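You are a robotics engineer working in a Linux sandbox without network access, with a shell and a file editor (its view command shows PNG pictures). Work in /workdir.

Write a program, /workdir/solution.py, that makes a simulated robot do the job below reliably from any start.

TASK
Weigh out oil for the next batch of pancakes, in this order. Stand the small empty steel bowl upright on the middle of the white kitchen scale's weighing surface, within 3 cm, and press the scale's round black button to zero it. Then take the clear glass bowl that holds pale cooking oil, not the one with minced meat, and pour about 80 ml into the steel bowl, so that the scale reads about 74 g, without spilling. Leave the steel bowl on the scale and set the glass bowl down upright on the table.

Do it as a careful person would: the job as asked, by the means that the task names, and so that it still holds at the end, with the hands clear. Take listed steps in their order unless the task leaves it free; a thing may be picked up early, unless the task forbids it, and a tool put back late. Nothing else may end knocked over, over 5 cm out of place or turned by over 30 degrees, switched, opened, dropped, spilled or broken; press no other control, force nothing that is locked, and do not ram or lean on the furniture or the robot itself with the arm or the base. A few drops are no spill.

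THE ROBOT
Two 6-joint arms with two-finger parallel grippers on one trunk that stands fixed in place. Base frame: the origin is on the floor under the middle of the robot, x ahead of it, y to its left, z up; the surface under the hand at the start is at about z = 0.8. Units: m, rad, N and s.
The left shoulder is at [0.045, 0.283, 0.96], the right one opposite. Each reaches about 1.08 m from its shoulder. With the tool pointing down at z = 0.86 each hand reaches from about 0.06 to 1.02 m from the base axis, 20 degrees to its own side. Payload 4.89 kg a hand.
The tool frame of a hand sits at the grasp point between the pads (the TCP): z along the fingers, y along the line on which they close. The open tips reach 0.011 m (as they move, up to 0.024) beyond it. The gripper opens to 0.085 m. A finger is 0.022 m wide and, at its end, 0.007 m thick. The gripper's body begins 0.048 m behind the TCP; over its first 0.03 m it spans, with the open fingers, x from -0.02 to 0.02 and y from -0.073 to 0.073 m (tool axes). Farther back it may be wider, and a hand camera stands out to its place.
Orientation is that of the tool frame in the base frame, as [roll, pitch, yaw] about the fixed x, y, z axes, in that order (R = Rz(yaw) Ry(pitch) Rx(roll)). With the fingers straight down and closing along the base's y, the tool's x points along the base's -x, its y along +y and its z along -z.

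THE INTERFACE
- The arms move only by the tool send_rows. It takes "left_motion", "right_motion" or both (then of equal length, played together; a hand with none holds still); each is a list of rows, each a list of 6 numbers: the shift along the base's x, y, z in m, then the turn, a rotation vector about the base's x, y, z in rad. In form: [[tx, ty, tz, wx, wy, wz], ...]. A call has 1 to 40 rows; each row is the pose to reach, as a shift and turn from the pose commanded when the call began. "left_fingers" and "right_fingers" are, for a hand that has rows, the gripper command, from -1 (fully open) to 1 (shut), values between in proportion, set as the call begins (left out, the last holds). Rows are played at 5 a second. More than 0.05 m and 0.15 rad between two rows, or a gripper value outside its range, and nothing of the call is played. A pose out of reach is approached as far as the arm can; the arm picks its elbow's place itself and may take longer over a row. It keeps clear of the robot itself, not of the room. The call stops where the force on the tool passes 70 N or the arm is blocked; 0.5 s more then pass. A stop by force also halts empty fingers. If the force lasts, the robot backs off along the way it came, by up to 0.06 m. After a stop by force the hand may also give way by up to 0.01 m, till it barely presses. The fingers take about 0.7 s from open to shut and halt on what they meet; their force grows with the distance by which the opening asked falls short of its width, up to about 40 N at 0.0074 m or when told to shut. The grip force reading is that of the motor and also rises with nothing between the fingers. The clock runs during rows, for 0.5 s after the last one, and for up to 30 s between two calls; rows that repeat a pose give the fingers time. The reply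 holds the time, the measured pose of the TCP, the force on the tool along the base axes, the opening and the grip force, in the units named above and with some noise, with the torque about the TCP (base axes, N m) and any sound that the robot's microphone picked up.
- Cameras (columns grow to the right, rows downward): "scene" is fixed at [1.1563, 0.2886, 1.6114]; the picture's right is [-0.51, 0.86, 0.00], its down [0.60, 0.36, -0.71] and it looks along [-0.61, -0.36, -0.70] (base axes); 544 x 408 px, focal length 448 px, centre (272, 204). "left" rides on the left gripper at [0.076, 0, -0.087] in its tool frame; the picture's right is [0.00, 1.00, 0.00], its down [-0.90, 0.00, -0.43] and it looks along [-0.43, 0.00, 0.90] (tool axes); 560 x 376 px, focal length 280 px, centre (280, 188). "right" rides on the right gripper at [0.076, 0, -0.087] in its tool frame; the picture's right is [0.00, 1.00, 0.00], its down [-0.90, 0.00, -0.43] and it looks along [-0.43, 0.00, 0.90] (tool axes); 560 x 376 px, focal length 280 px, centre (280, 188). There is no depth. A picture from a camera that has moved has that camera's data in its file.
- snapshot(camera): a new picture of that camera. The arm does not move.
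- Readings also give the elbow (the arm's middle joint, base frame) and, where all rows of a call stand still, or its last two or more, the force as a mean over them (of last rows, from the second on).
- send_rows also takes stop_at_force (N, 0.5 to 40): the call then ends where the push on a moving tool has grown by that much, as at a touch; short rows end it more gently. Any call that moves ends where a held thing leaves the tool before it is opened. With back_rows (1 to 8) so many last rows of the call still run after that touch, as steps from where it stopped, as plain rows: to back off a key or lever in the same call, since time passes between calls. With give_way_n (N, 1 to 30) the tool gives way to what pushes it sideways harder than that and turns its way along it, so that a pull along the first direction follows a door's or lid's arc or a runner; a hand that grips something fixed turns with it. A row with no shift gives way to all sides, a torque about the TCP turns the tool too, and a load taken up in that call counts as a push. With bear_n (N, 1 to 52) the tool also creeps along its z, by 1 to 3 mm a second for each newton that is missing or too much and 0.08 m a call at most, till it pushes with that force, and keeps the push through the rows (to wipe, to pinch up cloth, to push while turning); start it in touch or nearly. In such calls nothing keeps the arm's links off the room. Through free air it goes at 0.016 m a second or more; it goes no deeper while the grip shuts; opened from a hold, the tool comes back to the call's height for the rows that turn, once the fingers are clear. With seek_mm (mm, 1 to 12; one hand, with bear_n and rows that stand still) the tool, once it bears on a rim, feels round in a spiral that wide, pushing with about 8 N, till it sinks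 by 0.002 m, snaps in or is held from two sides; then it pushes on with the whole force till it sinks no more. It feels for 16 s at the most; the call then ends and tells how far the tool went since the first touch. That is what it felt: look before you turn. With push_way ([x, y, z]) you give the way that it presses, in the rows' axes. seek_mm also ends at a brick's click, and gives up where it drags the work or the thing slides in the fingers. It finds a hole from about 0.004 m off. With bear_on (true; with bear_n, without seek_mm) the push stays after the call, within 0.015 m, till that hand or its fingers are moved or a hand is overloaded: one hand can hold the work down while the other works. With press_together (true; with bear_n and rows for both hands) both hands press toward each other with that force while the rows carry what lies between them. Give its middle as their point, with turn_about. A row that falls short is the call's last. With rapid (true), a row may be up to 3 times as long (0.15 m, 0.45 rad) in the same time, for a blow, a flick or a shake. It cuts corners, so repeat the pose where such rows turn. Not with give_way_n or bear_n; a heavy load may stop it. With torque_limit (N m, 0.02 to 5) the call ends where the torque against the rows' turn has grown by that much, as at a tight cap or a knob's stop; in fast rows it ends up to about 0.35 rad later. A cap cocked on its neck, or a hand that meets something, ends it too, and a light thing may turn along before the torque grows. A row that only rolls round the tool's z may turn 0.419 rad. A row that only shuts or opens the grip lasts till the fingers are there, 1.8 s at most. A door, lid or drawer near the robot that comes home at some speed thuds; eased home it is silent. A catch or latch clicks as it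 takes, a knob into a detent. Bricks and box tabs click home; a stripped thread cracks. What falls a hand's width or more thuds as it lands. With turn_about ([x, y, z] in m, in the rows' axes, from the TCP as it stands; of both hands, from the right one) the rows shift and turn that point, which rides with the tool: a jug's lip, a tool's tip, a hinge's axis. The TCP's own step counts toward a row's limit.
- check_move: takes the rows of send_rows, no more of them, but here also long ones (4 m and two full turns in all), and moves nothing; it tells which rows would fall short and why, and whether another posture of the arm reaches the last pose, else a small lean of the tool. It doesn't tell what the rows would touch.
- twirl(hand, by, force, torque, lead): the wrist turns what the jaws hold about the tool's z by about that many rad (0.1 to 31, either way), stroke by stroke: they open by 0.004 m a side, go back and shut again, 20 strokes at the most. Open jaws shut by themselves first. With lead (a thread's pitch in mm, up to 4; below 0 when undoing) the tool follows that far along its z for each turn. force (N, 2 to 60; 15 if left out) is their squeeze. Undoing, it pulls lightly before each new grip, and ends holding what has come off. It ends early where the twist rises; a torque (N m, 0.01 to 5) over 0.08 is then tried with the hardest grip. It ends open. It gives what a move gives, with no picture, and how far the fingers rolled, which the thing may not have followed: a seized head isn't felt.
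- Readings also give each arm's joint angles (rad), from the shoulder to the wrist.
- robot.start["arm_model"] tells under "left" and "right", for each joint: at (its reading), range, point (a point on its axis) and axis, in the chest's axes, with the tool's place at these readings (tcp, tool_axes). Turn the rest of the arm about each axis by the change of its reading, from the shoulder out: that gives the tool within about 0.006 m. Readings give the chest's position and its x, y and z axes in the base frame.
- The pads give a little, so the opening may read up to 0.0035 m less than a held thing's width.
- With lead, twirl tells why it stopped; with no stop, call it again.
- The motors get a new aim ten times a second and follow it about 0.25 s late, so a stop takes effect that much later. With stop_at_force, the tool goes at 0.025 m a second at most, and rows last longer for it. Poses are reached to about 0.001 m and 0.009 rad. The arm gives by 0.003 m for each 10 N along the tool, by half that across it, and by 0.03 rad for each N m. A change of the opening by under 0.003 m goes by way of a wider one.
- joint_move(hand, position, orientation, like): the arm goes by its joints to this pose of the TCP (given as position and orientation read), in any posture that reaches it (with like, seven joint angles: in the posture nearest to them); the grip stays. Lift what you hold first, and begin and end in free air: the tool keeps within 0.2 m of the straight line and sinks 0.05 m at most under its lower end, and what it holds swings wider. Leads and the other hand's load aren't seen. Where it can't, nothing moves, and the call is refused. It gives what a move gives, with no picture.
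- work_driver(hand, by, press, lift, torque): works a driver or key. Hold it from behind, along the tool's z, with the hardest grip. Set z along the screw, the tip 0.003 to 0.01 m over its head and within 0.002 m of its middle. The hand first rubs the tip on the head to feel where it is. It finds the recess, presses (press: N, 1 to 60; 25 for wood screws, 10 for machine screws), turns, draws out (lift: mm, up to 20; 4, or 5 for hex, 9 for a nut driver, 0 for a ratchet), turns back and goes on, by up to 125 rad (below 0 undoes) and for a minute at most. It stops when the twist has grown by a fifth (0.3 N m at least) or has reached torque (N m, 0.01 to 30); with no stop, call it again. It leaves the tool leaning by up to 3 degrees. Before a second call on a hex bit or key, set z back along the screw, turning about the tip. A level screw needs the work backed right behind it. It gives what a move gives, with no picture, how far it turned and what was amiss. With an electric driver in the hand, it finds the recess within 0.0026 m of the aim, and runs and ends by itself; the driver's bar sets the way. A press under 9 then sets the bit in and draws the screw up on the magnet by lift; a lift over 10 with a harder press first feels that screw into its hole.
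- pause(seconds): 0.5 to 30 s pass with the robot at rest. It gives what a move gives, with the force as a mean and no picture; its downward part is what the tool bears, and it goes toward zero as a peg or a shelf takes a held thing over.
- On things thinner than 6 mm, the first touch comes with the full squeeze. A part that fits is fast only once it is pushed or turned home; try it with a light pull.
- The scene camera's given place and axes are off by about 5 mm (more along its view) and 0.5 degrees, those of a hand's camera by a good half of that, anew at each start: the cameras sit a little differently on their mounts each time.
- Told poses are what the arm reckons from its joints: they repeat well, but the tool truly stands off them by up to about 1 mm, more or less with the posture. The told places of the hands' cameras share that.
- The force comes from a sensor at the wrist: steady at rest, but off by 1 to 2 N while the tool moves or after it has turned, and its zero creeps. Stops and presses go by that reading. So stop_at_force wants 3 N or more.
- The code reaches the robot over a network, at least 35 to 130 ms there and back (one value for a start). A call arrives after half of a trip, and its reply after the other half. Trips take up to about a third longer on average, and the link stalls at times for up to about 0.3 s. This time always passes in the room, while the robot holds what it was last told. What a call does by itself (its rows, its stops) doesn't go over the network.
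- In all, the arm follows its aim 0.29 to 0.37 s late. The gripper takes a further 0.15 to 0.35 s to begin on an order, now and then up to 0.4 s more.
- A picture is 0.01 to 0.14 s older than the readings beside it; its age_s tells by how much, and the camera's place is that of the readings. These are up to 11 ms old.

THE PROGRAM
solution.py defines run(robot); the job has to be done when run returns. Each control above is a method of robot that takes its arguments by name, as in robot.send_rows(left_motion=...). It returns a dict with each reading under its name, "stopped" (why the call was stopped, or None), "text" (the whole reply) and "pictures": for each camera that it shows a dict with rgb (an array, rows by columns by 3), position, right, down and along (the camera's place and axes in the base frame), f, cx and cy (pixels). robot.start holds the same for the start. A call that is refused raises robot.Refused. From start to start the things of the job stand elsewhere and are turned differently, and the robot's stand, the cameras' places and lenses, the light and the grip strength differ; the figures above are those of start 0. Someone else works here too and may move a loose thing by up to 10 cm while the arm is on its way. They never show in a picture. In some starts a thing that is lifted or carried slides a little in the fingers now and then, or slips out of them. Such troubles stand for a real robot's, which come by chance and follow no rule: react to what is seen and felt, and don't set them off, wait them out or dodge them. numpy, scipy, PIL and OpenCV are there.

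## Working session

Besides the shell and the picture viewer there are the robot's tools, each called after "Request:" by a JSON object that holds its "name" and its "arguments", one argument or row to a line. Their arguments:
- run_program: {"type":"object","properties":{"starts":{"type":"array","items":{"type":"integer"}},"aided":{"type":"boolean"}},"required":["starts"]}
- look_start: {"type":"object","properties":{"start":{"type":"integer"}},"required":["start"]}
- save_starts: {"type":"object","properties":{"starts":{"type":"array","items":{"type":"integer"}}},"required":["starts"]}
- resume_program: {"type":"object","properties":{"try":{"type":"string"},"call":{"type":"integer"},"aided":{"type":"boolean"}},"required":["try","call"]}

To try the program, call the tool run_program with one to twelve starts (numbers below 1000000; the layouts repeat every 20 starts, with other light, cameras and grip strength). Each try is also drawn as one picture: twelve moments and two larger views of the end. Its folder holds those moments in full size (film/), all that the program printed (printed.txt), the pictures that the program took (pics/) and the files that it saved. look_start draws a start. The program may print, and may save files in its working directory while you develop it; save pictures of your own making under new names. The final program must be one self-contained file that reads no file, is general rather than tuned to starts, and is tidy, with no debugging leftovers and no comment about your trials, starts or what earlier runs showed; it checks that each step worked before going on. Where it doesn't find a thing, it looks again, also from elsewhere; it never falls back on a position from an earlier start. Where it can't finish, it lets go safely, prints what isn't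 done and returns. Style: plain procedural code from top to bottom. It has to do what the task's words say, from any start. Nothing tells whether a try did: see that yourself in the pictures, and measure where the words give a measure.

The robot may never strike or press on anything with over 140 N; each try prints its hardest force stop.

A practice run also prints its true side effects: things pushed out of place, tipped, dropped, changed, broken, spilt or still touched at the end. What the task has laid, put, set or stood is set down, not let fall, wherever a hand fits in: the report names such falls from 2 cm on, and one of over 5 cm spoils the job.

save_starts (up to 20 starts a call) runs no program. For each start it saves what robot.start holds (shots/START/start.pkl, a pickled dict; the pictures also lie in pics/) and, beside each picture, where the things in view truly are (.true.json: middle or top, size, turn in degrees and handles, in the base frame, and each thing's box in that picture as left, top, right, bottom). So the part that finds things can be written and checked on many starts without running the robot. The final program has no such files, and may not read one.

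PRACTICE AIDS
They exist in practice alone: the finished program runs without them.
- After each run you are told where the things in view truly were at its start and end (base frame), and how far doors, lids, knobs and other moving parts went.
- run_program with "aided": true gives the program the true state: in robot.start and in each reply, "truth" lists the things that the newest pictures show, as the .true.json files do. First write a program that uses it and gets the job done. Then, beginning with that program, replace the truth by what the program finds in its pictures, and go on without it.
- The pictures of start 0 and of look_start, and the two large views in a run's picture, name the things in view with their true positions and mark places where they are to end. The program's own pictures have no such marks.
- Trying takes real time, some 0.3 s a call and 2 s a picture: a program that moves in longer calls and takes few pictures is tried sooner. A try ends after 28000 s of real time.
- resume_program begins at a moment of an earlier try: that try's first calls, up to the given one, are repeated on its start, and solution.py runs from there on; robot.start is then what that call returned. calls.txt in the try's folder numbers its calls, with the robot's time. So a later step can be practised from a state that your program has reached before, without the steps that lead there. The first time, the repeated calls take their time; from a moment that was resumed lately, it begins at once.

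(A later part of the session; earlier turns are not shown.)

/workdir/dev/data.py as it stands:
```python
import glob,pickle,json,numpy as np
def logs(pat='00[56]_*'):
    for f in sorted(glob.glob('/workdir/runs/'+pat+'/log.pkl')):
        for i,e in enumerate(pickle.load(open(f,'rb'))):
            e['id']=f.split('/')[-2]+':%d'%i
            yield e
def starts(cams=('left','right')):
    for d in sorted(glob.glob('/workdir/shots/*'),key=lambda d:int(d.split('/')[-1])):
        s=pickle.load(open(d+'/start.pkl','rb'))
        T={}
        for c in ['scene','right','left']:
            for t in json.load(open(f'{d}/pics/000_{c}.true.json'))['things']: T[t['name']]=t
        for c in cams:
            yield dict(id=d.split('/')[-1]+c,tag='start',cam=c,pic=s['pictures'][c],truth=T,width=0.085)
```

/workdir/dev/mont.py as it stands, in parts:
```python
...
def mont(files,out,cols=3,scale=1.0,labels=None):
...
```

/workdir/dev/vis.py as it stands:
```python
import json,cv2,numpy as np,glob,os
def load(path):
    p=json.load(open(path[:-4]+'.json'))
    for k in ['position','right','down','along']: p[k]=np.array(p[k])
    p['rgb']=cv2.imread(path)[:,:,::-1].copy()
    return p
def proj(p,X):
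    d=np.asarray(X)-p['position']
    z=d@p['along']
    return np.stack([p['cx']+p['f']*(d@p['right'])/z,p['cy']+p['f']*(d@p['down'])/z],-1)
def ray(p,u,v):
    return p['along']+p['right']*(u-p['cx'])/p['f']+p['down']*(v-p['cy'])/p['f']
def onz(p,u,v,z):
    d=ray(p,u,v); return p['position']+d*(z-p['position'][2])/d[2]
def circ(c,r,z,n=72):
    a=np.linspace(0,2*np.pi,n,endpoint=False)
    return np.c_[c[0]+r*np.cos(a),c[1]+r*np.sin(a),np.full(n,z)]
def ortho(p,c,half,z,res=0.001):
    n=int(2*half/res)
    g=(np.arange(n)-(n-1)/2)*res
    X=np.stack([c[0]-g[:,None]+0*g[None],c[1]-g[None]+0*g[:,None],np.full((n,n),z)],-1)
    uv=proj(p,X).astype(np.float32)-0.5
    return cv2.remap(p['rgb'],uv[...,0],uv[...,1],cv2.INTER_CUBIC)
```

```bash
cd /workdir; cat > dev/see.py <<'E'
import cv2
import numpy as np
from scipy.spatial.transform import Rotation

UP = np.array([0.0, 0.0, 1.0])
TABLE_Z = 0.8
PAN_Z = TABLE_Z + 0.018
PANEL_TO_PAN = 0.104
DISPLAY_HALF = (0.0115, 0.0295)
BUTTON_ASIDE, BUTTON_RADIUS, BUTTON_Z = -0.055, 0.0088, PAN_Z + 0.003
STEEL = dict(name="steel bowl", radius=0.0590, height=0.060, lean=0.22)
GLASS = dict(name="glass bowl", radius=0.0670, height=0.061, lean=0.16)


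def turn(axis, angle):
    return Rotation.from_rotvec(np.asarray(axis, float) * angle).as_matrix()


def project(pic, points):
    """Pixel columns and rows of points, and whether they show clear of the fingers."""
    rel = np.asarray(points) - pic["position"]
    depth = np.maximum(rel @ pic["along"], 1e-3)
    u = pic["cx"] + pic["f"] * (rel @ pic["right"]) / depth
    v = pic["cy"] + pic["f"] * (rel @ pic["down"]) / depth
    rows, cols = pic["rgb"].shape[:2]
    aside = np.abs(u - pic["cx"]) - 1100 * pic["opening"]
    below = v - 196 - 200 * pic["opening"]
    finger = (below > 0) & (aside > -15 - 0.2 * below) & (aside < 38 + 0.75 * below + 1.3 * np.maximum(below - 55, 0))
    seen = (u > 3) & (u < cols - 3) & (v > 3) & (v < rows - 26) & ~finger
    return (u - 0.5).astype(np.float32), (v - 0.5).astype(np.float32), seen


def plane_grid(half, step):
    """Forward and leftward offsets of the pixels of a view from above, forward being up."""
    ahead, left = [(n - np.arange(2 * n + 1)) * step for n in np.round(np.array(half) / step).astype(int)]
    return np.meshgrid(ahead, left, indexing="ij")


def flat_view(pic, centre, yaw, half, step):
    """The level plane through centre as seen from straight above, and where it shows."""
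    ahead, left = plane_grid(half, step)
    axes = turn(UP, yaw)
    u, v, seen = project(pic, centre + ahead[..., None] * axes[:, 0] + left[..., None] * axes[:, 1])
    rgb = pic["rgb"].astype(np.float32)
    shrink = step * pic["f"] / (pic["position"][2] - centre[2])
    if shrink > 1.2:
        rgb = cv2.GaussianBlur(rgb, (0, 0), 0.4 * shrink)
    return cv2.remap(rgb, u, v, cv2.INTER_LINEAR, borderMode=cv2.BORDER_REPLICATE), seen


def panel_pattern(step):
    """Brightness and greenness of the scale's strip with the display and the button."""
    ahead, left = plane_grid((0.019, 0.072), step)
    soft = lambda inside: np.clip(0.5 + inside / (1.5 * step), 0, 1)
    display = soft(DISPLAY_HALF[0] - abs(ahead)) * soft(DISPLAY_HALF[1] - abs(left))
    text = soft(0.007 - abs(ahead)) * soft(0.017 - abs(left))
    button = soft(BUTTON_RADIUS - np.hypot(ahead, left - BUTTON_ASIDE))
    return (1 - 0.3 * display - 0.15 * text - 0.7 * button).astype(np.float32), display.astype(np.float32)


def match_panel(pic, centre, yaw, reach, step):
    """Best score and place of the scale's panel within reach of centre, at one yaw."""
    view, seen = flat_view(pic, centre, yaw, (reach + 0.019, reach + 0.072), step)
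    grey = view.mean(axis=2)
    green = (2 * view[..., 1] - view[..., 0] - view[..., 2]) / (grey + 20)
    bright, display = panel_pattern(step)
    score = 0.6 * cv2.matchTemplate(grey, bright, cv2.TM_CCOEFF_NORMED)
    score += 0.4 * cv2.matchTemplate(green, display, cv2.TM_CCOEFF_NORMED)
    shown = cv2.matchTemplate(seen.astype(np.float32), np.ones_like(bright), cv2.TM_CCORR) / bright.size
    score[shown < 0.93] = -1
    row, col = np.unravel_index(score.argmax(), score.shape)
    shift = [((score.shape[0] - 1) / 2 - row) * step, ((score.shape[1] - 1) / 2 - col) * step, 0]
    return float(score[row, col]), centre + turn(UP, yaw) @ shift, yaw


def find_scale(pic, near=None):
    """The scale's panel, pan, button and yaw, or None; near is where it was last seen."""
    best_of = lambda tries: max(tries, key=lambda found: found[0])
    score = 0
    if near:
        score, panel, yaw = match_panel(pic, near["panel"], near["yaw"], 0.02, 0.002)
    if score < 0.7:
        height = pic["position"][2] - PAN_Z
        ahead = pic["position"] - pic["along"] * height / pic["along"][2]
        score, panel, yaw = best_of(match_panel(pic, ahead, a, 0.9 * height, 0.003) for a in np.radians(range(-180, 180, 10)))
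    for step, angles in ((0.0015, np.arange(-6, 7, 2)), (0.0005, np.arange(-1.6, 1.7, 0.4))):
        score, panel, yaw = best_of([match_panel(pic, panel, yaw + a, 4 * step, step) for a in np.radians(angles)])
    axes = turn(UP, yaw)
    button = panel + BUTTON_ASIDE * axes[:, 1] + (BUTTON_Z - PAN_Z) * UP
    return dict(panel=panel, yaw=yaw, pan=panel + PANEL_TO_PAN * axes[:, 0], button=button, score=score)
E
cat > dev/t_scale.py <<'E'
import sys,time,collections; sys.path.insert(0,'dev')
from see import *; from data import *
import itertools
R=collections.defaultdict(list)
t0=time.time();n=0
for e in itertools.chain(logs(),starts()):
    tag=e['tag'].split()[0] if e['tag'].startswith('pour') else e['tag']
    if tag not in('survey','watch0','button','button low','tared','pour','done','steel bowl placed','start','survey2','oil bowl high'): continue
    pic=dict(e['pic'],opening=e['width'])
    pan=np.array(e['truth']['kitchen scale pan']['top'])
    near=dict(panel=pan+[-0.1,0.003,0],yaw=0.02) if tag in('pour','done','tared','button','button low') else None
    s=find_scale(pic,near);n+=1
    vis=project(pic,pan+np.array([[-0.12,0.07,0],[-0.12,-0.07,0],[-0.09,0.07,0],[-0.09,-0.07,0]]))[2].all()
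    R[tag,bool(vis)].append([s['score'],*(s['pan']-pan)[:2]*1000,np.degrees(s['yaw'])])
print((time.time()-t0)/n)
np.set_printoptions(precision=2,suppress=True,linewidth=200)
for k,v in R.items():
    v=np.array(v); ok=np.hypot(v[:,1],v[:,2])<20
    print(k,len(v),'ok',ok.sum(), *(['min',v[ok].min(0),'max',v[ok].max(0),'mean',v[ok].mean(0)] if ok.any() else []),'bad scores',np.sort(v[~ok,0])[-3:])
E
python3 dev/t_scale.py
```

```text
0.30118952984790726
('survey', True) 12 ok 12 min [ 0.78 -4.21 -8.93 -0.8 ] max [ 0.92  3.95  2.74 -0.  ] mean [ 0.88  1.24 -2.43 -0.13] bad scores []
('watch0', False) 12 ok 12 min [ 0.85 -3.41 -2.03 -0.4 ] max [0.91 5.3  3.54 0.4 ] mean [ 0.88  1.17  0.08 -0.1 ] bad scores []
('steel bowl placed', False) 13 ok 13 min [ 0.76 -0.31 -8.17 -2.8 ] max [ 0.89  3.98  0.73 -0.  ] mean [ 0.83  1.14 -3.36 -1.17] bad scores []
('survey2', False) 14 ok 0 bad scores [0.66 0.66 0.67]
('button', True) 14 ok 14 min [ 0.77 -2.95 -1.93 -0.45] max [0.86 3.11 1.76 1.55] mean [ 0.84 -0.26 -0.07  0.12] bad scores []
('button low', False) 12 ok 0 bad scores [0.49 0.51 0.54]
('tared', False) 12 ok 11 min [ 0.85 -3.42 -1.95 -0.45] max [0.91 4.54 3.34 0.35] mean [ 0.88  1.05  0.01 -0.05] bad scores [0.57]
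('oil bowl high', False) 12 ok 0 bad scores [0.59 0.6  0.61]
('pour', False) 55 ok 55 min [ 0.84 -3.42 -2.26 -0.45] max [0.9  5.04 3.34 0.35] mean [ 0.87  1.39  0.18 -0.11] bad scores []
('done', False) 11 ok 11 min [ 0.84 -3.42 -1.76 -0.45] max [0.9  5.04 2.61 0.35] mean [ 0.87  1.46  0.14 -0.16] bad scores []
('steel bowl placed', True) 2 ok 2 min [ 0.87 -0.94 -1.67 -0.4 ] max [ 0.89  1.14 -1.39 -0.4 ] mean [ 0.88  0.1  -1.53 -0.4 ] bad scores []
('start', True) 32 ok 31 min [  0.83  -4.79 -13.2   -0.8 ] max [0.92 4.13 4.19 0.4 ] mean [ 0.89 -0.04 -1.52 -0.15] bad scores [0.56]
('start', False) 48 ok 10 min [ 0.66 -3.36 -7.13 -4.4 ] max [0.91 7.54 9.5  2.4 ] mean [ 0.81  2.96 -1.38 -1.28] bad scores [0.62 0.62 0.66]
```

```bash
cd /workdir; cat >> dev/see.py <<'E'


def rim_scores(pic, bowl, centre, reach, step):
    """For each place within reach of centre: how well a rim there is backed by edges that run along it."""
    half = reach + bowl["radius"] + 0.012
    view, seen = flat_view(pic, centre, 0, (half, half), step)
    pixel = np.linalg.norm(pic["position"] - centre) / pic["f"]
    view = cv2.GaussianBlur(np.log(view + 25), (0, 0), max(0.6, 0.5 * pixel / step))
    gx, gy = cv2.Sobel(view, cv2.CV_32F, 1, 0) / 8, cv2.Sobel(view, cv2.CV_32F, 0, 1) / 8
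    smooth = lambda layers: cv2.GaussianBlur(layers.mean(axis=2), (0, 0), max(0.5, 0.0007 / step))
    xx, yy, xy = smooth(gx * gx), smooth(gy * gy), smooth(gx * gy)
    weight = seen / (xx + yy + (0.025 * step / max(pixel, 0.001)) ** 2)
    ahead, left = plane_grid((half - reach, half - reach), step)
    angle = 2 * np.arctan2(ahead, left)
    ring = np.exp(-0.5 * ((np.hypot(ahead, left) - bowl["radius"]) / max(0.0012, 0.6 * step)) ** 2)
    ring /= ring.sum()
    correlate = lambda a, b: cv2.matchTemplate(a.astype(np.float32), b.astype(np.float32), cv2.TM_CCORR)
    along = correlate((xx - yy) * weight, ring * np.cos(angle)) + correlate(2 * xy * weight, ring * np.sin(angle))
    return along / np.maximum(correlate(seen, ring), 0.6)


def rim_peaks(pic, bowl, centre, reach, step, count):
    """The likeliest rims in the level plane through centre, as (score, middle)."""
    score = rim_scores(pic, bowl, centre, reach, step)
    peaks = []
    for _ in range(count):
        row, col = np.unravel_index(score.argmax(), score.shape)
        shift = [((score.shape[0] - 1) / 2 - row) * step, ((score.shape[1] - 1) / 2 - col) * step, 0]
        peaks.append((float(score[row, col]), centre + shift))
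        cv2.circle(score, (int(col), int(row)), int(0.008 / step), -1, -1)
    return peaks


def ring_colours(pic, centre, radii):
    """Colours on level circles about centre, by angle and radius; NaN where hidden."""
    angles = np.linspace(0, 2 * np.pi, 72, endpoint=False)[:, None, None]
    ways = np.concatenate([np.cos(angles), np.sin(angles), 0 * angles], axis=2)
    u, v, seen = project(pic, centre + ways * np.asarray(radii)[None, :, None])
    colours = cv2.remap(cv2.GaussianBlur(pic["rgb"].astype(np.float32), (0, 0), 0.7), u, v, cv2.INTER_LINEAR)
    colours[~seen] = np.nan
    return colours
E
cat > dev/t_ring.py <<'E'
import sys,time,collections,itertools,warnings; sys.path.insert(0,'dev')
warnings.simplefilter('ignore')
from see import *; from data import *
R=collections.defaultdict(list)
t0=time.time();n=0
name=sys.argv[1]; bowl=STEEL if name=='steel' else GLASS
tags=('survey','start','steel bowl high','steel bowl low','steel bowl around','steel bowl held','steel bowl over','steel bowl placed','tared','pour','done') if name=='steel' else ('survey','survey2','start','oil bowl high','oil bowl low','oil bowl around','oil bowl held','oil bowl lifted','oil bowl over','oil bowl back','oil bowl done')
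for e in itertools.chain(logs(),starts(['left'])):
    tag=e['tag'].split()[0] if e['tag'].startswith('pour') else e['tag']
    if tag not in tags or (e['cam']=='right' and 'over' in tag): continue
    pic=dict(e['pic'],opening=e['width'])
    t=np.array(e['truth'][name+' bowl']['centre'])+[0,0,0.030]
    far=tag in('survey','survey2','start')
    c=t.copy()
    if far: c[:2]=[0.62,0.2]
    pk=rim_peaks(pic,bowl,c,0.4 if far else 0.1,0.002 if far else 0.001,8);n+=1
    d=np.array([np.linalg.norm(p[1]-t) for p in pk])
    good=[p for p,x in zip(pk,d) if x<0.012]; bad=[p[0] for p,x in zip(pk,d) if x>=0.012]
    a=np.linspace(0,6.28,36); vis=project(pic,t+bowl['radius']*np.c_[np.cos(a),np.sin(a),0*a])[2].mean()
    if vis<0.45: continue
    R[tag].append([good[0][0] if good else 0,*((good[0][1]-t)[:2]*1000 if good else [np.nan]*2),max(bad),(good[0][0] if good else 0)-max(bad),vis])
print((time.time()-t0)/n)
np.set_printoptions(precision=2,suppress=True,linewidth=200)
for k,v in R.items():
    v=np.array(v)
    print(k.ljust(18),len(v),'min',np.nanmin(v,0),'max',np.nanmax(v,0),'mean',np.nanmean(v,0))
E
python3 dev/t_ring.py steel; python3 dev/t_ring.py oil
```

```text
0.025331571038845365
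survey             12 min [ 0.8  -7.   -7.    0.61 -0.07  1.  ] max [0.94 3.   5.   0.87 0.31 1.  ] mean [ 0.88  0.75 -0.42  0.8   0.09  1.  ]
steel bowl high    18 min [ 0.73 -2.   -8.    0.32  0.26  1.  ] max [0.96 4.   2.   0.57 0.61 1.  ] mean [ 0.9   1.06 -1.39  0.38  0.52  1.  ]
steel bowl low     17 min [ 0.56 -2.   -7.    0.32 -0.17  0.58] max [0.94 3.   3.   0.73 0.6  0.83] mean [ 0.82  0.29 -2.29  0.42  0.4   0.75]
steel bowl around  15 min [ 0.44 -2.   -9.    0.34 -0.13  0.64] max [0.91 3.   6.   0.6  0.55 0.67] mean [ 0.75  0.   -2.07  0.43  0.32  0.66]
steel bowl held    15 min [  0.4   -2.   -10.     0.28  -0.15   0.53] max [0.84 3.   7.   0.59 0.55 0.53] mean [ 0.72 -0.13 -2.47  0.36  0.36  0.53]
steel bowl over    15 min [  0.39  -2.   -10.     0.32  -0.22   0.53] max [0.82 2.   8.   0.61 0.49 0.56] mean [ 0.7  -0.47 -2.67  0.39  0.31  0.53]
steel bowl placed  15 min [ 0.67 -2.   -7.    0.33  0.22  1.  ] max [0.97 5.   1.   0.51 0.63 1.  ] mean [ 0.89  1.27 -1.2   0.38  0.51  1.  ]
tared              12 min [ 0.62 -4.   -4.    0.23  0.26  1.  ] max [0.9  2.   1.   0.36 0.66 1.  ] mean [ 0.86 -0.67 -1.75  0.27  0.59  1.  ]
pour               55 min [ 0.62 -4.   -4.    0.22  0.26  1.  ] max [0.95 3.   2.   0.36 0.72 1.  ] mean [ 0.88 -0.36 -1.44  0.26  0.62  1.  ]
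done               11 min [ 0.63 -4.   -4.    0.25  0.27  1.  ] max [0.94 3.   1.   0.36 0.69 1.  ] mean [ 0.9  -0.45 -1.64  0.29  0.61  1.  ]
start              35 min [ 0.7  -6.   -6.    0.45 -0.08  0.5 ] max [0.95 3.   4.   0.85 0.5  1.  ] mean [ 0.89 -0.4   0.06  0.64  0.25  0.87]
0.02817416489124298
survey             10 min [ 0.   -7.   -3.    0.55 -0.71  0.5 ] max [ 0.77 11.    5.    0.71  0.18  1.  ] mean [ 0.56  0.78  0.44  0.64 -0.08  0.86]
survey2            14 min [ 0.   -5.   -7.    0.63 -0.73  0.58] max [0.86 5.   5.   0.73 0.14 1.  ] mean [ 0.42  0.11 -0.89  0.69 -0.27  0.9 ]
oil bowl high      12 min [ 0.53 -1.   -3.    0.28  0.14  1.  ] max [ 0.74 10.    2.    0.43  0.43  1.  ] mean [ 0.64  3.92 -0.17  0.34  0.3   1.  ]
oil bowl low       12 min [ 0.37 -3.   -8.    0.3  -0.13  0.78] max [0.7  6.   2.   0.5  0.38 0.78] mean [ 0.59  1.08 -3.17  0.37  0.22  0.78]
oil bowl around    8 min [ 0.45  0.   -5.    0.25  0.16  0.47] max [0.69 5.   6.   0.37 0.36 0.64] mean [0.57 2.38 0.88 0.29 0.28 0.53]
oil bowl done      11 min [ 0.47  1.   -3.    0.26  0.15  0.94] max [ 0.68 11.    2.    0.39  0.35  1.  ] mean [ 0.59  4.27 -0.55  0.33  0.27  0.99]
oil bowl lifted    1 min [ 0.71 -1.    1.    0.37  0.35  0.72] max [ 0.71 -1.    1.    0.37  0.35  0.72] mean [ 0.71 -1.    1.    0.37  0.35  0.72]
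start              15 min [ 0.   -3.   -9.    0.53 -0.54  0.47] max [0.8  7.   5.   0.72 0.26 1.  ] mean [ 0.64  2.93 -3.    0.59  0.05  0.66]
```

```bash
cd /workdir; cat >> dev/see.py <<'E'


CAMERA_AT = np.array([0.076, 0.0, -0.087])
CAMERA_AXES = turn([0, 1, 0], -0.446) @ turn(UP, np.pi / 2)
FINGER_OUTLINE = [(0.011, 0.007, -0.012), (0.011, 0.007, 0.011), (0.011, 0.0, 0.011), (-0.011, 0.0, 0.011), (-0.011, 0.0, -0.02)]


def camera_shift(pics):
    """How far a hand camera sits off its told place (tool axes), from the outline of the open fingertips."""
    pic = pics[0]
    image = np.log(np.max([p["rgb"].mean(axis=2) for p in pics], axis=0) + 20).astype(np.float32)
    image = cv2.GaussianBlur(image, (0, 0), 0.8)
    corners = np.array(FINGER_OUTLINE) + [0, pic["opening"] / 2, 0]
    line = np.concatenate([np.linspace(a, b, 12)[1:-1] for a, b in zip(corners, corners[1:])])
    way = np.repeat(np.diff(corners, axis=0), 10, axis=0)
    line, way = np.r_[line, line * [1, -1, 1]], np.r_[way, -way * [1, -1, 1]]
    pixels = lambda q: (q[..., :2] / q[..., 2:]) * pic["f"] + [pic["cx"] - 0.5, pic["cy"] - 0.5]
    tangent = pixels((line + 0.01 * way - CAMERA_AT) @ CAMERA_AXES) - pixels((line - CAMERA_AT) @ CAMERA_AXES)
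    outward = tangent[:, ::-1] * [-1, 1] / np.linalg.norm(tangent, axis=1, keepdims=True)
    sample = lambda uv: cv2.remap(image, uv.astype(np.float32), None, cv2.INTER_LINEAR)
    shift = np.zeros(3)
    for step, n, gap in ((0.001, 14, 2.5), (0.00025, 6, 1.5)):
        tries = shift + step * np.mgrid[-n:n + 1, -n:n + 1, -n:n + 1].reshape(3, -1).T
        uv = pixels((line - CAMERA_AT - tries[:, None]) @ CAMERA_AXES)
        score = np.tanh(sample(uv + gap * outward) - sample(uv - gap * outward)).mean(axis=1)
        shift = tries[score.argmax()]
    return shift, float(score.max())
E
cat > dev/t_cal.py <<'E'
import sys,time,collections,itertools,warnings; sys.path.insert(0,'dev')
from see import *; from data import *; from mont import mont
import vis
np.set_printoptions(precision=2,suppress=True,linewidth=200)
print(CAMERA_AXES)
ims=[];CAL={}
for f in sorted(glob.glob('runs/00[56]_*/log.pkl')):
    L=pickle.load(open(f,'rb'))
    for cam in ('left','right'):
        p0=dict(vis.load(f[:-7]+'pics/000_%s.png'%cam),opening=0.0852)
        p1=dict([e for e in L if e['cam']==cam][0]['pic'],opening=0.0852)
        t=time.time();s,sc=camera_shift([p0,p1]);t=time.time()-t
        CAL[f.split('/')[-2],cam]=s
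        print(f,cam,s*1000,round(sc,2),camera_shift([p0])[0]*1000,round(t,2))
        if cam=='left' and len(ims)<6:
            k=4;im=cv2.resize(np.maximum(p0['rgb'],p1['rgb'])[:,:,::-1],None,fx=k,fy=k,interpolation=cv2.INTER_CUBIC)
            for sg in (1,-1):
                q=((np.array(FINGER_OUTLINE)+[0,0.0426,0])*[1,sg,1]-CAMERA_AT-s)@CAMERA_AXES
                uv=(q[:,:2]/q[:,2:]*p0['f']+[280,188])*k
                cv2.polylines(im,[uv.astype(np.int32)],False,(0,0,255),1)
            ims.append(np.hstack([im[840:1340,500:800],im[840:1340,1440:1740]]))
mont(ims,'out/m.png',3)
pickle.dump(CAL,open('out/cal.pkl','wb'))
E
python3 dev/t_cal.py
```

```text
[[ 0.   -0.9  -0.43]
 [ 1.    0.    0.  ]
 [ 0.   -0.43  0.9 ]]
runs/005_start1/log.pkl left [ 4.   -1.5   1.25] 0.39 [ 4.   -1.5   1.25] 0.17
runs/005_start1/log.pkl right [-3.25  0.25  5.  ] 0.43 [-3.25  0.25  5.  ] 0.09
runs/005_start2/log.pkl left [6.   2.5  3.25] 0.33 [6.25 2.25 3.  ] 0.11
runs/005_start2/log.pkl right [ 3.    0.25 -1.75] 0.36 [ 6.25  2.5  -6.5 ] 0.1
runs/006_start12/log.pkl left [ 5.5  -1.75  1.75] 0.4 [ 5.5  -1.75  1.75] 0.09
runs/006_start12/log.pkl right [ 4.25  1.25 -2.75] 0.37 [ 7.5   3.5  -6.75] 0.09
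runs/006_start16/log.pkl left [-0.25  4.75  7.  ] 0.38 [6.   7.25 2.75] 0.09
runs/006_start16/log.pkl right [3.75 0.75 1.5 ] 0.38 [4.   0.75 1.25] 0.09
runs/006_start19/log.pkl left [ 3.25 -2.25  0.25] 0.41 [3.5 2.  0. ] 0.09
runs/006_start19/log.pkl right [-3.  2.  6.] 0.37 [-3.    2.25  5.75] 0.09
runs/006_start3/log.pkl left [-2.5   1.75 10.25] 0.42 [3.25 3.75 7.25] 0.09
runs/006_start3/log.pkl right [ 7.75  4.75 -7.75] 0.4 [ 8.    4.75 -8.25] 0.14
runs/006_start4/log.pkl left [ 2.5  -3.25  3.5 ] 0.38 [2.5 1.  4. ] 0.09
runs/006_start4/log.pkl right [4.   1.25 0.5 ] 0.4 [4.   1.25 0.5 ] 0.08
runs/006_start5/log.pkl left [ 5.25  2.25 -1.25] 0.36 [ 9.    4.5  -5.75] 0.09
runs/006_start5/log.pkl right [-1.   -0.5  -8.25] 0.4 [  5.5    1.75 -12.5 ] 0.09
runs/006_start6/log.pkl left [-1.5  0.   3.5] 0.4 [-1.75  0.    3.25] 0.1
runs/006_start6/log.pkl right [ 3.   -1.25 -1.75] 0.42 [ 3.   -1.   -1.75] 0.09
runs/006_start7/log.pkl left [ 0.75  0.75 -5.75] 0.41 [ 3.5   0.75 -5.5 ] 0.09
runs/006_start7/log.pkl right [1.   1.   1.25] 0.4 [ 4.25  3.5  -3.5 ] 0.1
runs/006_start8/log.pkl left [ 3.75  0.25 -0.75] 0.39 [ 4.25  0.25 -1.25] 0.1
runs/006_start8/log.pkl right [ 2.25  0.75 -1.5 ] 0.37 [ 2.25  0.75 -1.75] 0.09
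runs/006_start9/log.pkl left [ 5.5  -2.25  0.5 ] 0.43 [ 5.25 -2.25  1.  ] 0.1
runs/006_start9/log.pkl right [ 1.75 -1.75  0.75] 0.38 [-1.25 -2.    0.25] 0.1
```

View /workdir/out/m.png

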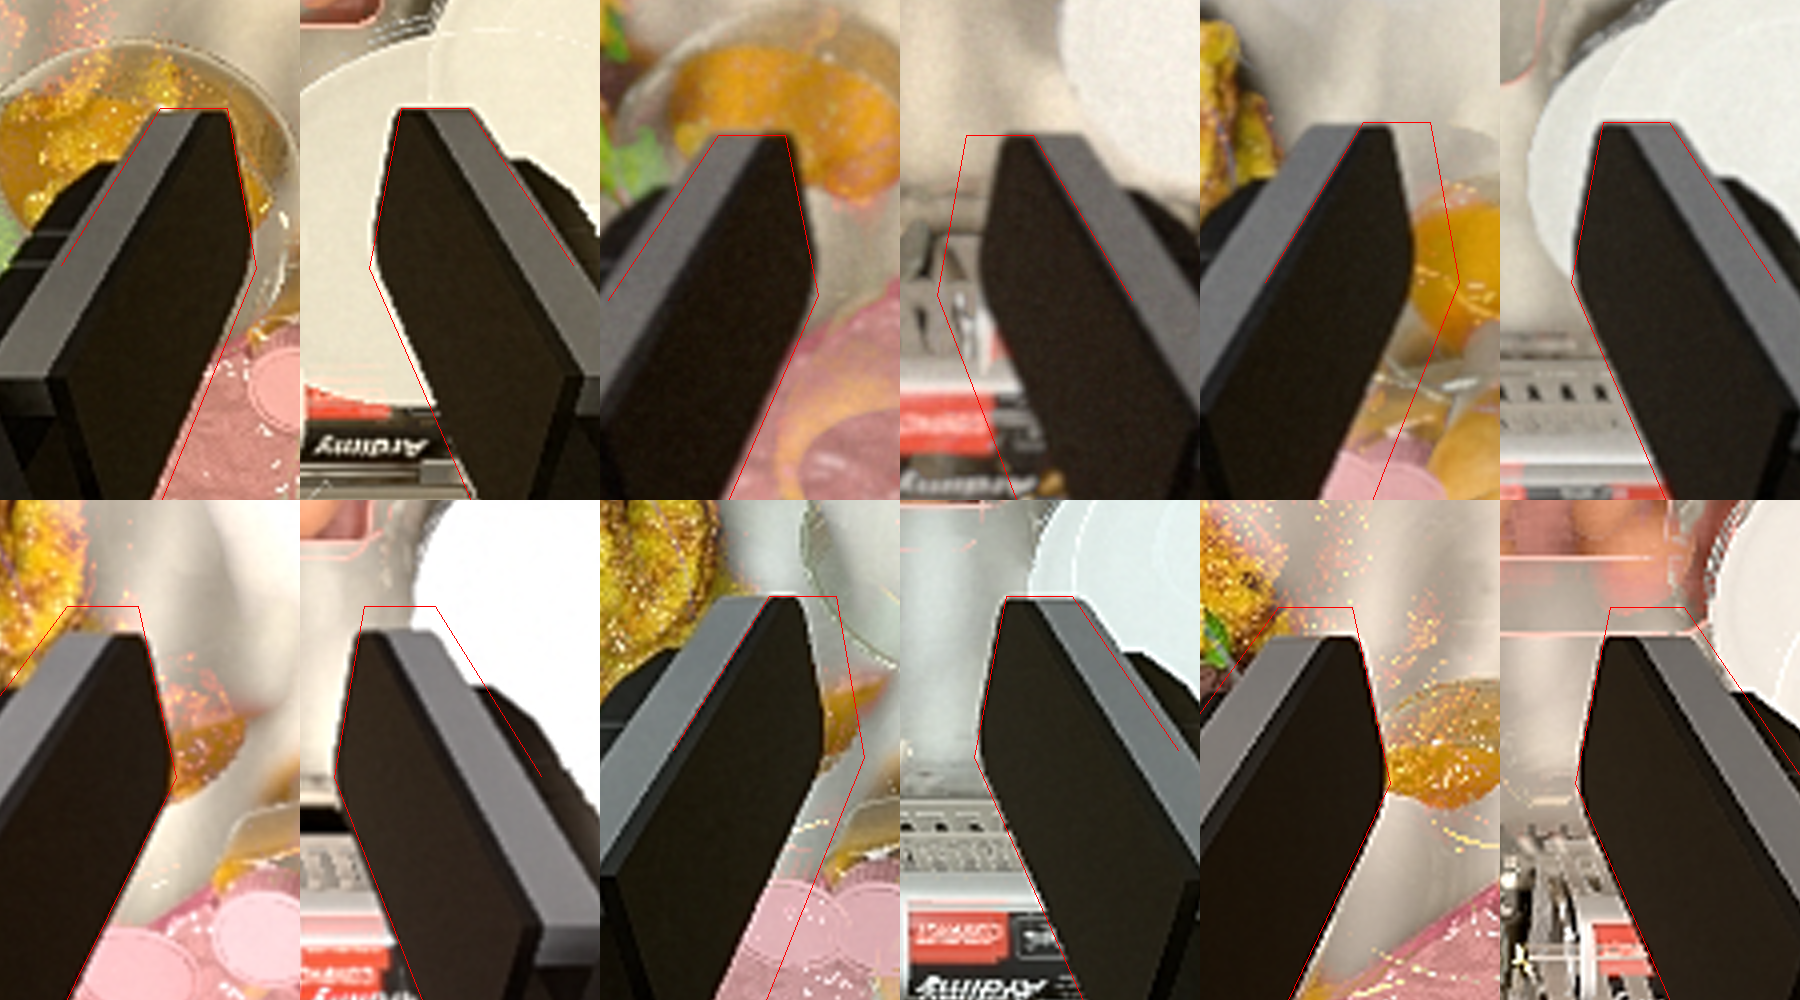

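```bash
cd /workdir; cat > dev/t_cal2.py <<'E'
import sys,time; sys.path.insert(0,'dev')
import see
from see import *; from data import *
pics=[dict(e['pic'],opening=0.0852) for e in starts()][::7]
for far in (-0.007,-0.008,-0.009,-0.010):
  for th in (0.007,0.008):
    see.FINGER_OUTLINE=[(0.011, th, 0.0), (0.011, th, 0.011), (0.011, 0.0, 0.011), (far, 0.0, 0.011), (far, 0.0, -0.02)]
    r=[camera_shift([p]) for p in pics]
    s=np.array([x[0] for x in r])*1000
    print(far,th,np.round([np.mean([x[1] for x in r]),np.min([x[1] for x in r])],2),s.mean(0).round(1),s.std(0).round(1))
E
python3 dev/t_cal2.py
```

```text
-0.007 0.007 [0.49 0.45] [3.  0.8 0.5] [1.7 1.4 4.8]
-0.007 0.008 [0.51 0.44] [3.  0.8 0.4] [1.7 1.4 4.8]
-0.008 0.007 [0.52 0.46] [2.4 0.8 0.9] [1.7 1.4 4.8]
-0.008 0.008 [0.53 0.44] [2.6 0.8 0.7] [1.7 1.4 4.8]
-0.009 0.007 [0.52 0.44] [1.9 0.8 1.3] [1.7 1.4 4.7]
-0.009 0.008 [0.52 0.41] [2.2 0.8 0.9] [1.8 1.4 4.8]
-0.01 0.007 [0.49 0.41] [1.5 0.8 1.7] [1.7 1.4 4.7]
-0.01 0.008 [0.47 0.37] [1.5 0.9 1.4] [1.9 1.5 4.7]
```

```bash
cd /workdir; sed -i 's/^FINGER_OUTLINE = .*/FINGER_OUTLINE = [(0.011, 0.0075, 0.0), (0.011, 0.0075, 0.011), (0.011, 0.0, 0.011), (-0.0085, 0.0, 0.011), (-0.0085, 0.0, -0.02)]/' dev/see.py; python3 dev/t_cal.py | cut -c6-80 | head -14; cat >> dev/data.py <<'E'
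def calpic(e,bias=np.zeros(3),CAL={}):
    import see,vis
    pic=dict(e['pic'],opening=e['width'])
    key=(e['id'].split(':')[0],e['cam'])
    if key not in CAL:
        if e['tag']=='start': CAL[key]=see.camera_shift([pic])[0]
        else: CAL[key]=see.camera_shift([dict(vis.load('/workdir/runs/%s/pics/000_%s.png'%key),opening=0.0852)])[0]
    R=np.c_[pic['right'],pic['down'],pic['along']]@see.CAMERA_AXES.T
    pic['position']=pic['position']+R@(CAL[key]-bias)
    pic['R']=R
    return pic
E
sed -i "s/pic=dict(e\['pic'\],opening=e\['width'\])/pic=calpic(e)/" dev/t_ring.py dev/t_scale.py; python3 dev/t_ring.py steel; python3 dev/t_ring.py oil;  python3 dev/t_scale.py
```

```text
   -0.9  -0.43]
    0.    0.  ]
   -0.43  0.9 ]]
005_start1/log.pkl left [ 4.25 -1.5   0.75] 0.61 [ 4.25 -1.5   0.75] 0.19
005_start1/log.pkl right [-0.25  0.25  5.  ] 0.56 [0.   0.25 4.75] 0.11
005_start2/log.pkl left [3.   0.25 6.75] 0.52 [3.   0.25 6.75] 0.11
005_start2/log.pkl right [ 3.25  0.25 -2.  ] 0.54 [ 3.25  0.25 -2.  ] 0.1
006_start12/log.pkl left [2.5 0.5 6. ] 0.6 [2.5 0.5 6. ] 0.1
006_start12/log.pkl right [ 4.75  1.25 -2.75] 0.57 [ 4.75  1.5  -2.75] 0.1
006_start16/log.pkl left [3.   4.75 6.75] 0.53 [3.25 4.75 6.5 ] 0.1
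006_start16/log.pkl right [4.   0.5  1.25] 0.58 [4.25 0.75 1.  ] 0.1
006_start19/log.pkl left [ 0.75 -0.25  4.  ] 0.57 [ 0.75 -0.25  4.  ] 0.1
006_start19/log.pkl right [0.5  2.   5.75] 0.49 [0.75 2.   5.75] 0.1
006_start3/log.pkl left [ 1.    1.75 10.  ] 0.58 [ 1.5   1.75 10.  ] 0.1
0.059020036089736806
survey             12 min [ 0.85 -7.   -7.    0.61 -0.01  1.  ] max [0.94 1.   3.   0.86 0.31 1.  ] mean [ 0.89 -2.42  0.25  0.79  0.1   1.  ]
steel bowl high    18 min [ 0.92 -4.   -2.    0.34  0.45  1.  ] max [ 0.96 -1.    1.    0.49  0.62  1.  ] mean [ 0.95 -2.56 -0.39  0.38  0.57  1.  ]
steel bowl low     17 min [ 0.87 -4.   -1.    0.32  0.32  0.58] max [ 0.95 -2.    1.    0.56  0.61  0.78] mean [ 0.93 -2.88  0.12  0.4   0.53  0.72]
steel bowl around  15 min [ 0.85 -4.    0.    0.3   0.38  0.53] max [ 0.92 -2.    3.    0.53  0.61  0.67] mean [ 0.9  -3.2   1.07  0.39  0.51  0.63]
steel bowl held    15 min [ 0.67 -5.    0.    0.28  0.27  0.5 ] max [ 0.86 -2.    3.    0.4   0.59  0.53] mean [ 0.82 -3.6   1.4   0.31  0.5   0.51]
steel bowl over    15 min [ 0.68 -5.    0.    0.29  0.34  0.47] max [ 0.85 -3.    3.    0.37  0.5   0.53] mean [ 0.8  -3.8   1.07  0.34  0.47  0.5 ]
steel bowl placed  15 min [ 0.91 -5.   -2.    0.33  0.56  1.  ] max [ 0.97 -1.    1.    0.4   0.62  1.  ] mean [ 0.95 -2.67  0.13  0.35  0.6   1.  ]
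tared              12 min [ 0.85 -6.   -2.    0.25  0.57  1.  ] max [ 0.9  -2.    0.    0.31  0.64  1.  ] mean [ 0.89 -3.67 -1.42  0.27  0.62  1.  ]
pour               55 min [ 0.85 -5.   -2.    0.22  0.57  1.  ] max [ 0.95 -2.    0.    0.32  0.73  1.  ] mean [ 0.92 -3.25 -1.2   0.26  0.66  1.  ]
done               11 min [ 0.91 -6.   -2.    0.25  0.63  1.  ] max [ 0.95 -2.    0.    0.31  0.69  1.  ] mean [ 0.94 -3.64 -1.27  0.28  0.66  1.  ]
start              36 min [ 0.7  -7.   -4.    0.44 -0.02  0.5 ] max [ 0.95 -0.    3.    0.83  0.51  1.  ] mean [ 0.89 -2.56 -0.22  0.64  0.26  0.87]
0.07019093930721283
survey             10 min [ 0.   -7.   -3.    0.55 -0.71  0.56] max [0.78 1.   5.   0.71 0.16 1.  ] mean [ 0.56 -3.    1.56  0.65 -0.09  0.85]
survey2            14 min [ 0.   -7.   -3.    0.63 -0.72  0.58] max [0.84 1.   3.   0.72 0.13 1.  ] mean [ 0.49 -2.64 -0.36  0.68 -0.19  0.9 ]
oil bowl high      12 min [ 0.62 -3.   -4.    0.28  0.26  0.94] max [ 0.73  1.   -1.    0.4   0.43  1.  ] mean [ 0.67 -0.17 -2.5   0.32  0.35  0.96]
oil bowl low       12 min [ 0.63 -5.   -5.    0.26  0.27  0.75] max [ 0.71  0.   -1.    0.44  0.39  0.78] mean [ 0.67 -2.42 -3.5   0.34  0.33  0.77]
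oil bowl around    5 min [ 0.62 -4.   -4.    0.28  0.24  0.5 ] max [0.71 1.   1.   0.47 0.39 0.67] mean [ 0.65 -1.8  -1.2   0.33  0.32  0.56]
oil bowl done      11 min [ 0.58 -4.   -5.    0.26  0.22  0.92] max [ 0.68  1.   -1.    0.4   0.38  1.  ] mean [ 0.63 -0.45 -3.    0.32  0.31  0.94]
oil bowl held      1 min [ 0.47 -4.   -1.    0.29  0.18  0.5 ] max [ 0.47 -4.   -1.    0.29  0.18  0.5 ] mean [ 0.47 -4.   -1.    0.29  0.18  0.5 ]
oil bowl lifted    1 min [ 0.72 -2.   -4.    0.34  0.38  0.72] max [ 0.72 -2.   -4.    0.34  0.38  0.72] mean [ 0.72 -2.   -4.    0.34  0.38  0.72]
start              15 min [ 0.49 -3.   -7.    0.51 -0.05  0.47] max [0.8  4.   3.   0.65 0.29 1.  ] mean [ 0.69  0.27 -1.73  0.57  0.12  0.65]
0.368153168973195
('survey', True) 12 ok 12 min [ 0.78 -7.04 -4.26 -0.8 ] max [0.92 0.62 1.61 0.4 ] mean [ 0.88 -1.93 -0.73 -0.13] bad scores []
('watch0', False) 4 ok 4 min [ 0.87 -4.25  0.31 -0.  ] max [ 0.9  0.   1.9 -0. ] mean [ 0.89 -2.55  0.9  -0.  ] bad scores []
('steel bowl placed', True) 10 ok 10 min [ 0.84 -4.7  -2.71 -0.8 ] max [ 0.9  -0.78  1.87  0.4 ] mean [ 0.86 -2.17 -1.06 -0.32] bad scores []
('survey2', False) 14 ok 0 bad scores [0.66 0.66 0.67]
('button', True) 14 ok 14 min [ 0.76 -4.48 -0.51 -0.45] max [ 0.87 -1.96  2.63  1.55] mean [ 0.84 -3.1   0.79  0.2 ] bad scores []
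('button low', False) 12 ok 0 bad scores [0.49 0.51 0.54]
('tared', False) 5 ok 5 min [ 0.86 -4.46 -0.94 -0.45] max [0.89 0.04 2.05 0.35] mean [ 0.88 -2.46  0.85  0.11] bad scores []
('oil bowl high', False) 12 ok 0 bad scores [0.58 0.6  0.6 ]
('pour', False) 20 ok 20 min [ 0.86 -4.46 -0.94 -0.45] max [0.89 0.54 2.05 0.35] mean [ 0.88 -2.24  0.64 -0.05] bad scores []
('done', False) 4 ok 4 min [ 0.86 -4.46 -0.94 -0.45] max [0.88 0.54 1.97 0.35] mean [ 0.88 -2.21  0.82  0.05] bad scores []
('watch0', True) 8 ok 8 min [ 0.85 -3.12 -0.64 -0.4 ] max [ 0.91 -1.22  1.13  0.4 ] mean [ 0.88 -1.86  0.06 -0.05] bad scores []
('tared', True) 7 ok 6 min [ 0.85 -3.42 -0.72 -0.45] max [ 0.91 -1.42  0.78  0.35] mean [ 0.89 -1.86 -0.02  0.01] bad scores [0.57]
('pour', True) 35 ok 35 min [ 0.84 -3.42 -0.72 -0.45] max [ 0.9  -0.96  0.78  0.35] mean [ 0.87 -1.88  0.01  0.  ] bad scores []
('done', True) 7 ok 7 min [ 0.84 -3.42 -1.24 -0.45] max [ 0.9  -0.92  0.78  0.35] mean [ 0.87 -1.81 -0.09 -0.05] bad scores []
('steel bowl placed', False) 5 ok 5 min [ 0.78 -1.2  -5.34 -2.8 ] max [ 0.85  1.91 -2.39 -1.6 ] mean [ 0.81  0.17 -4.16 -2.32] bad scores []
('start', True) 32 ok 32 min [ 0.84 -5.59 -4.97 -0.8 ] max [0.92 0.47 2.1  0.4 ] mean [ 0.89 -2.35 -0.7  -0.16] bad scores []
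('start', False) 48 ok 6 min [ 0.76 -3.07 -7.36 -4.  ] max [0.9  3.74 6.51 2.4 ] mean [ 0.83  0.1  -1.38 -1.  ] bad scores [0.62 0.63 0.66]
```

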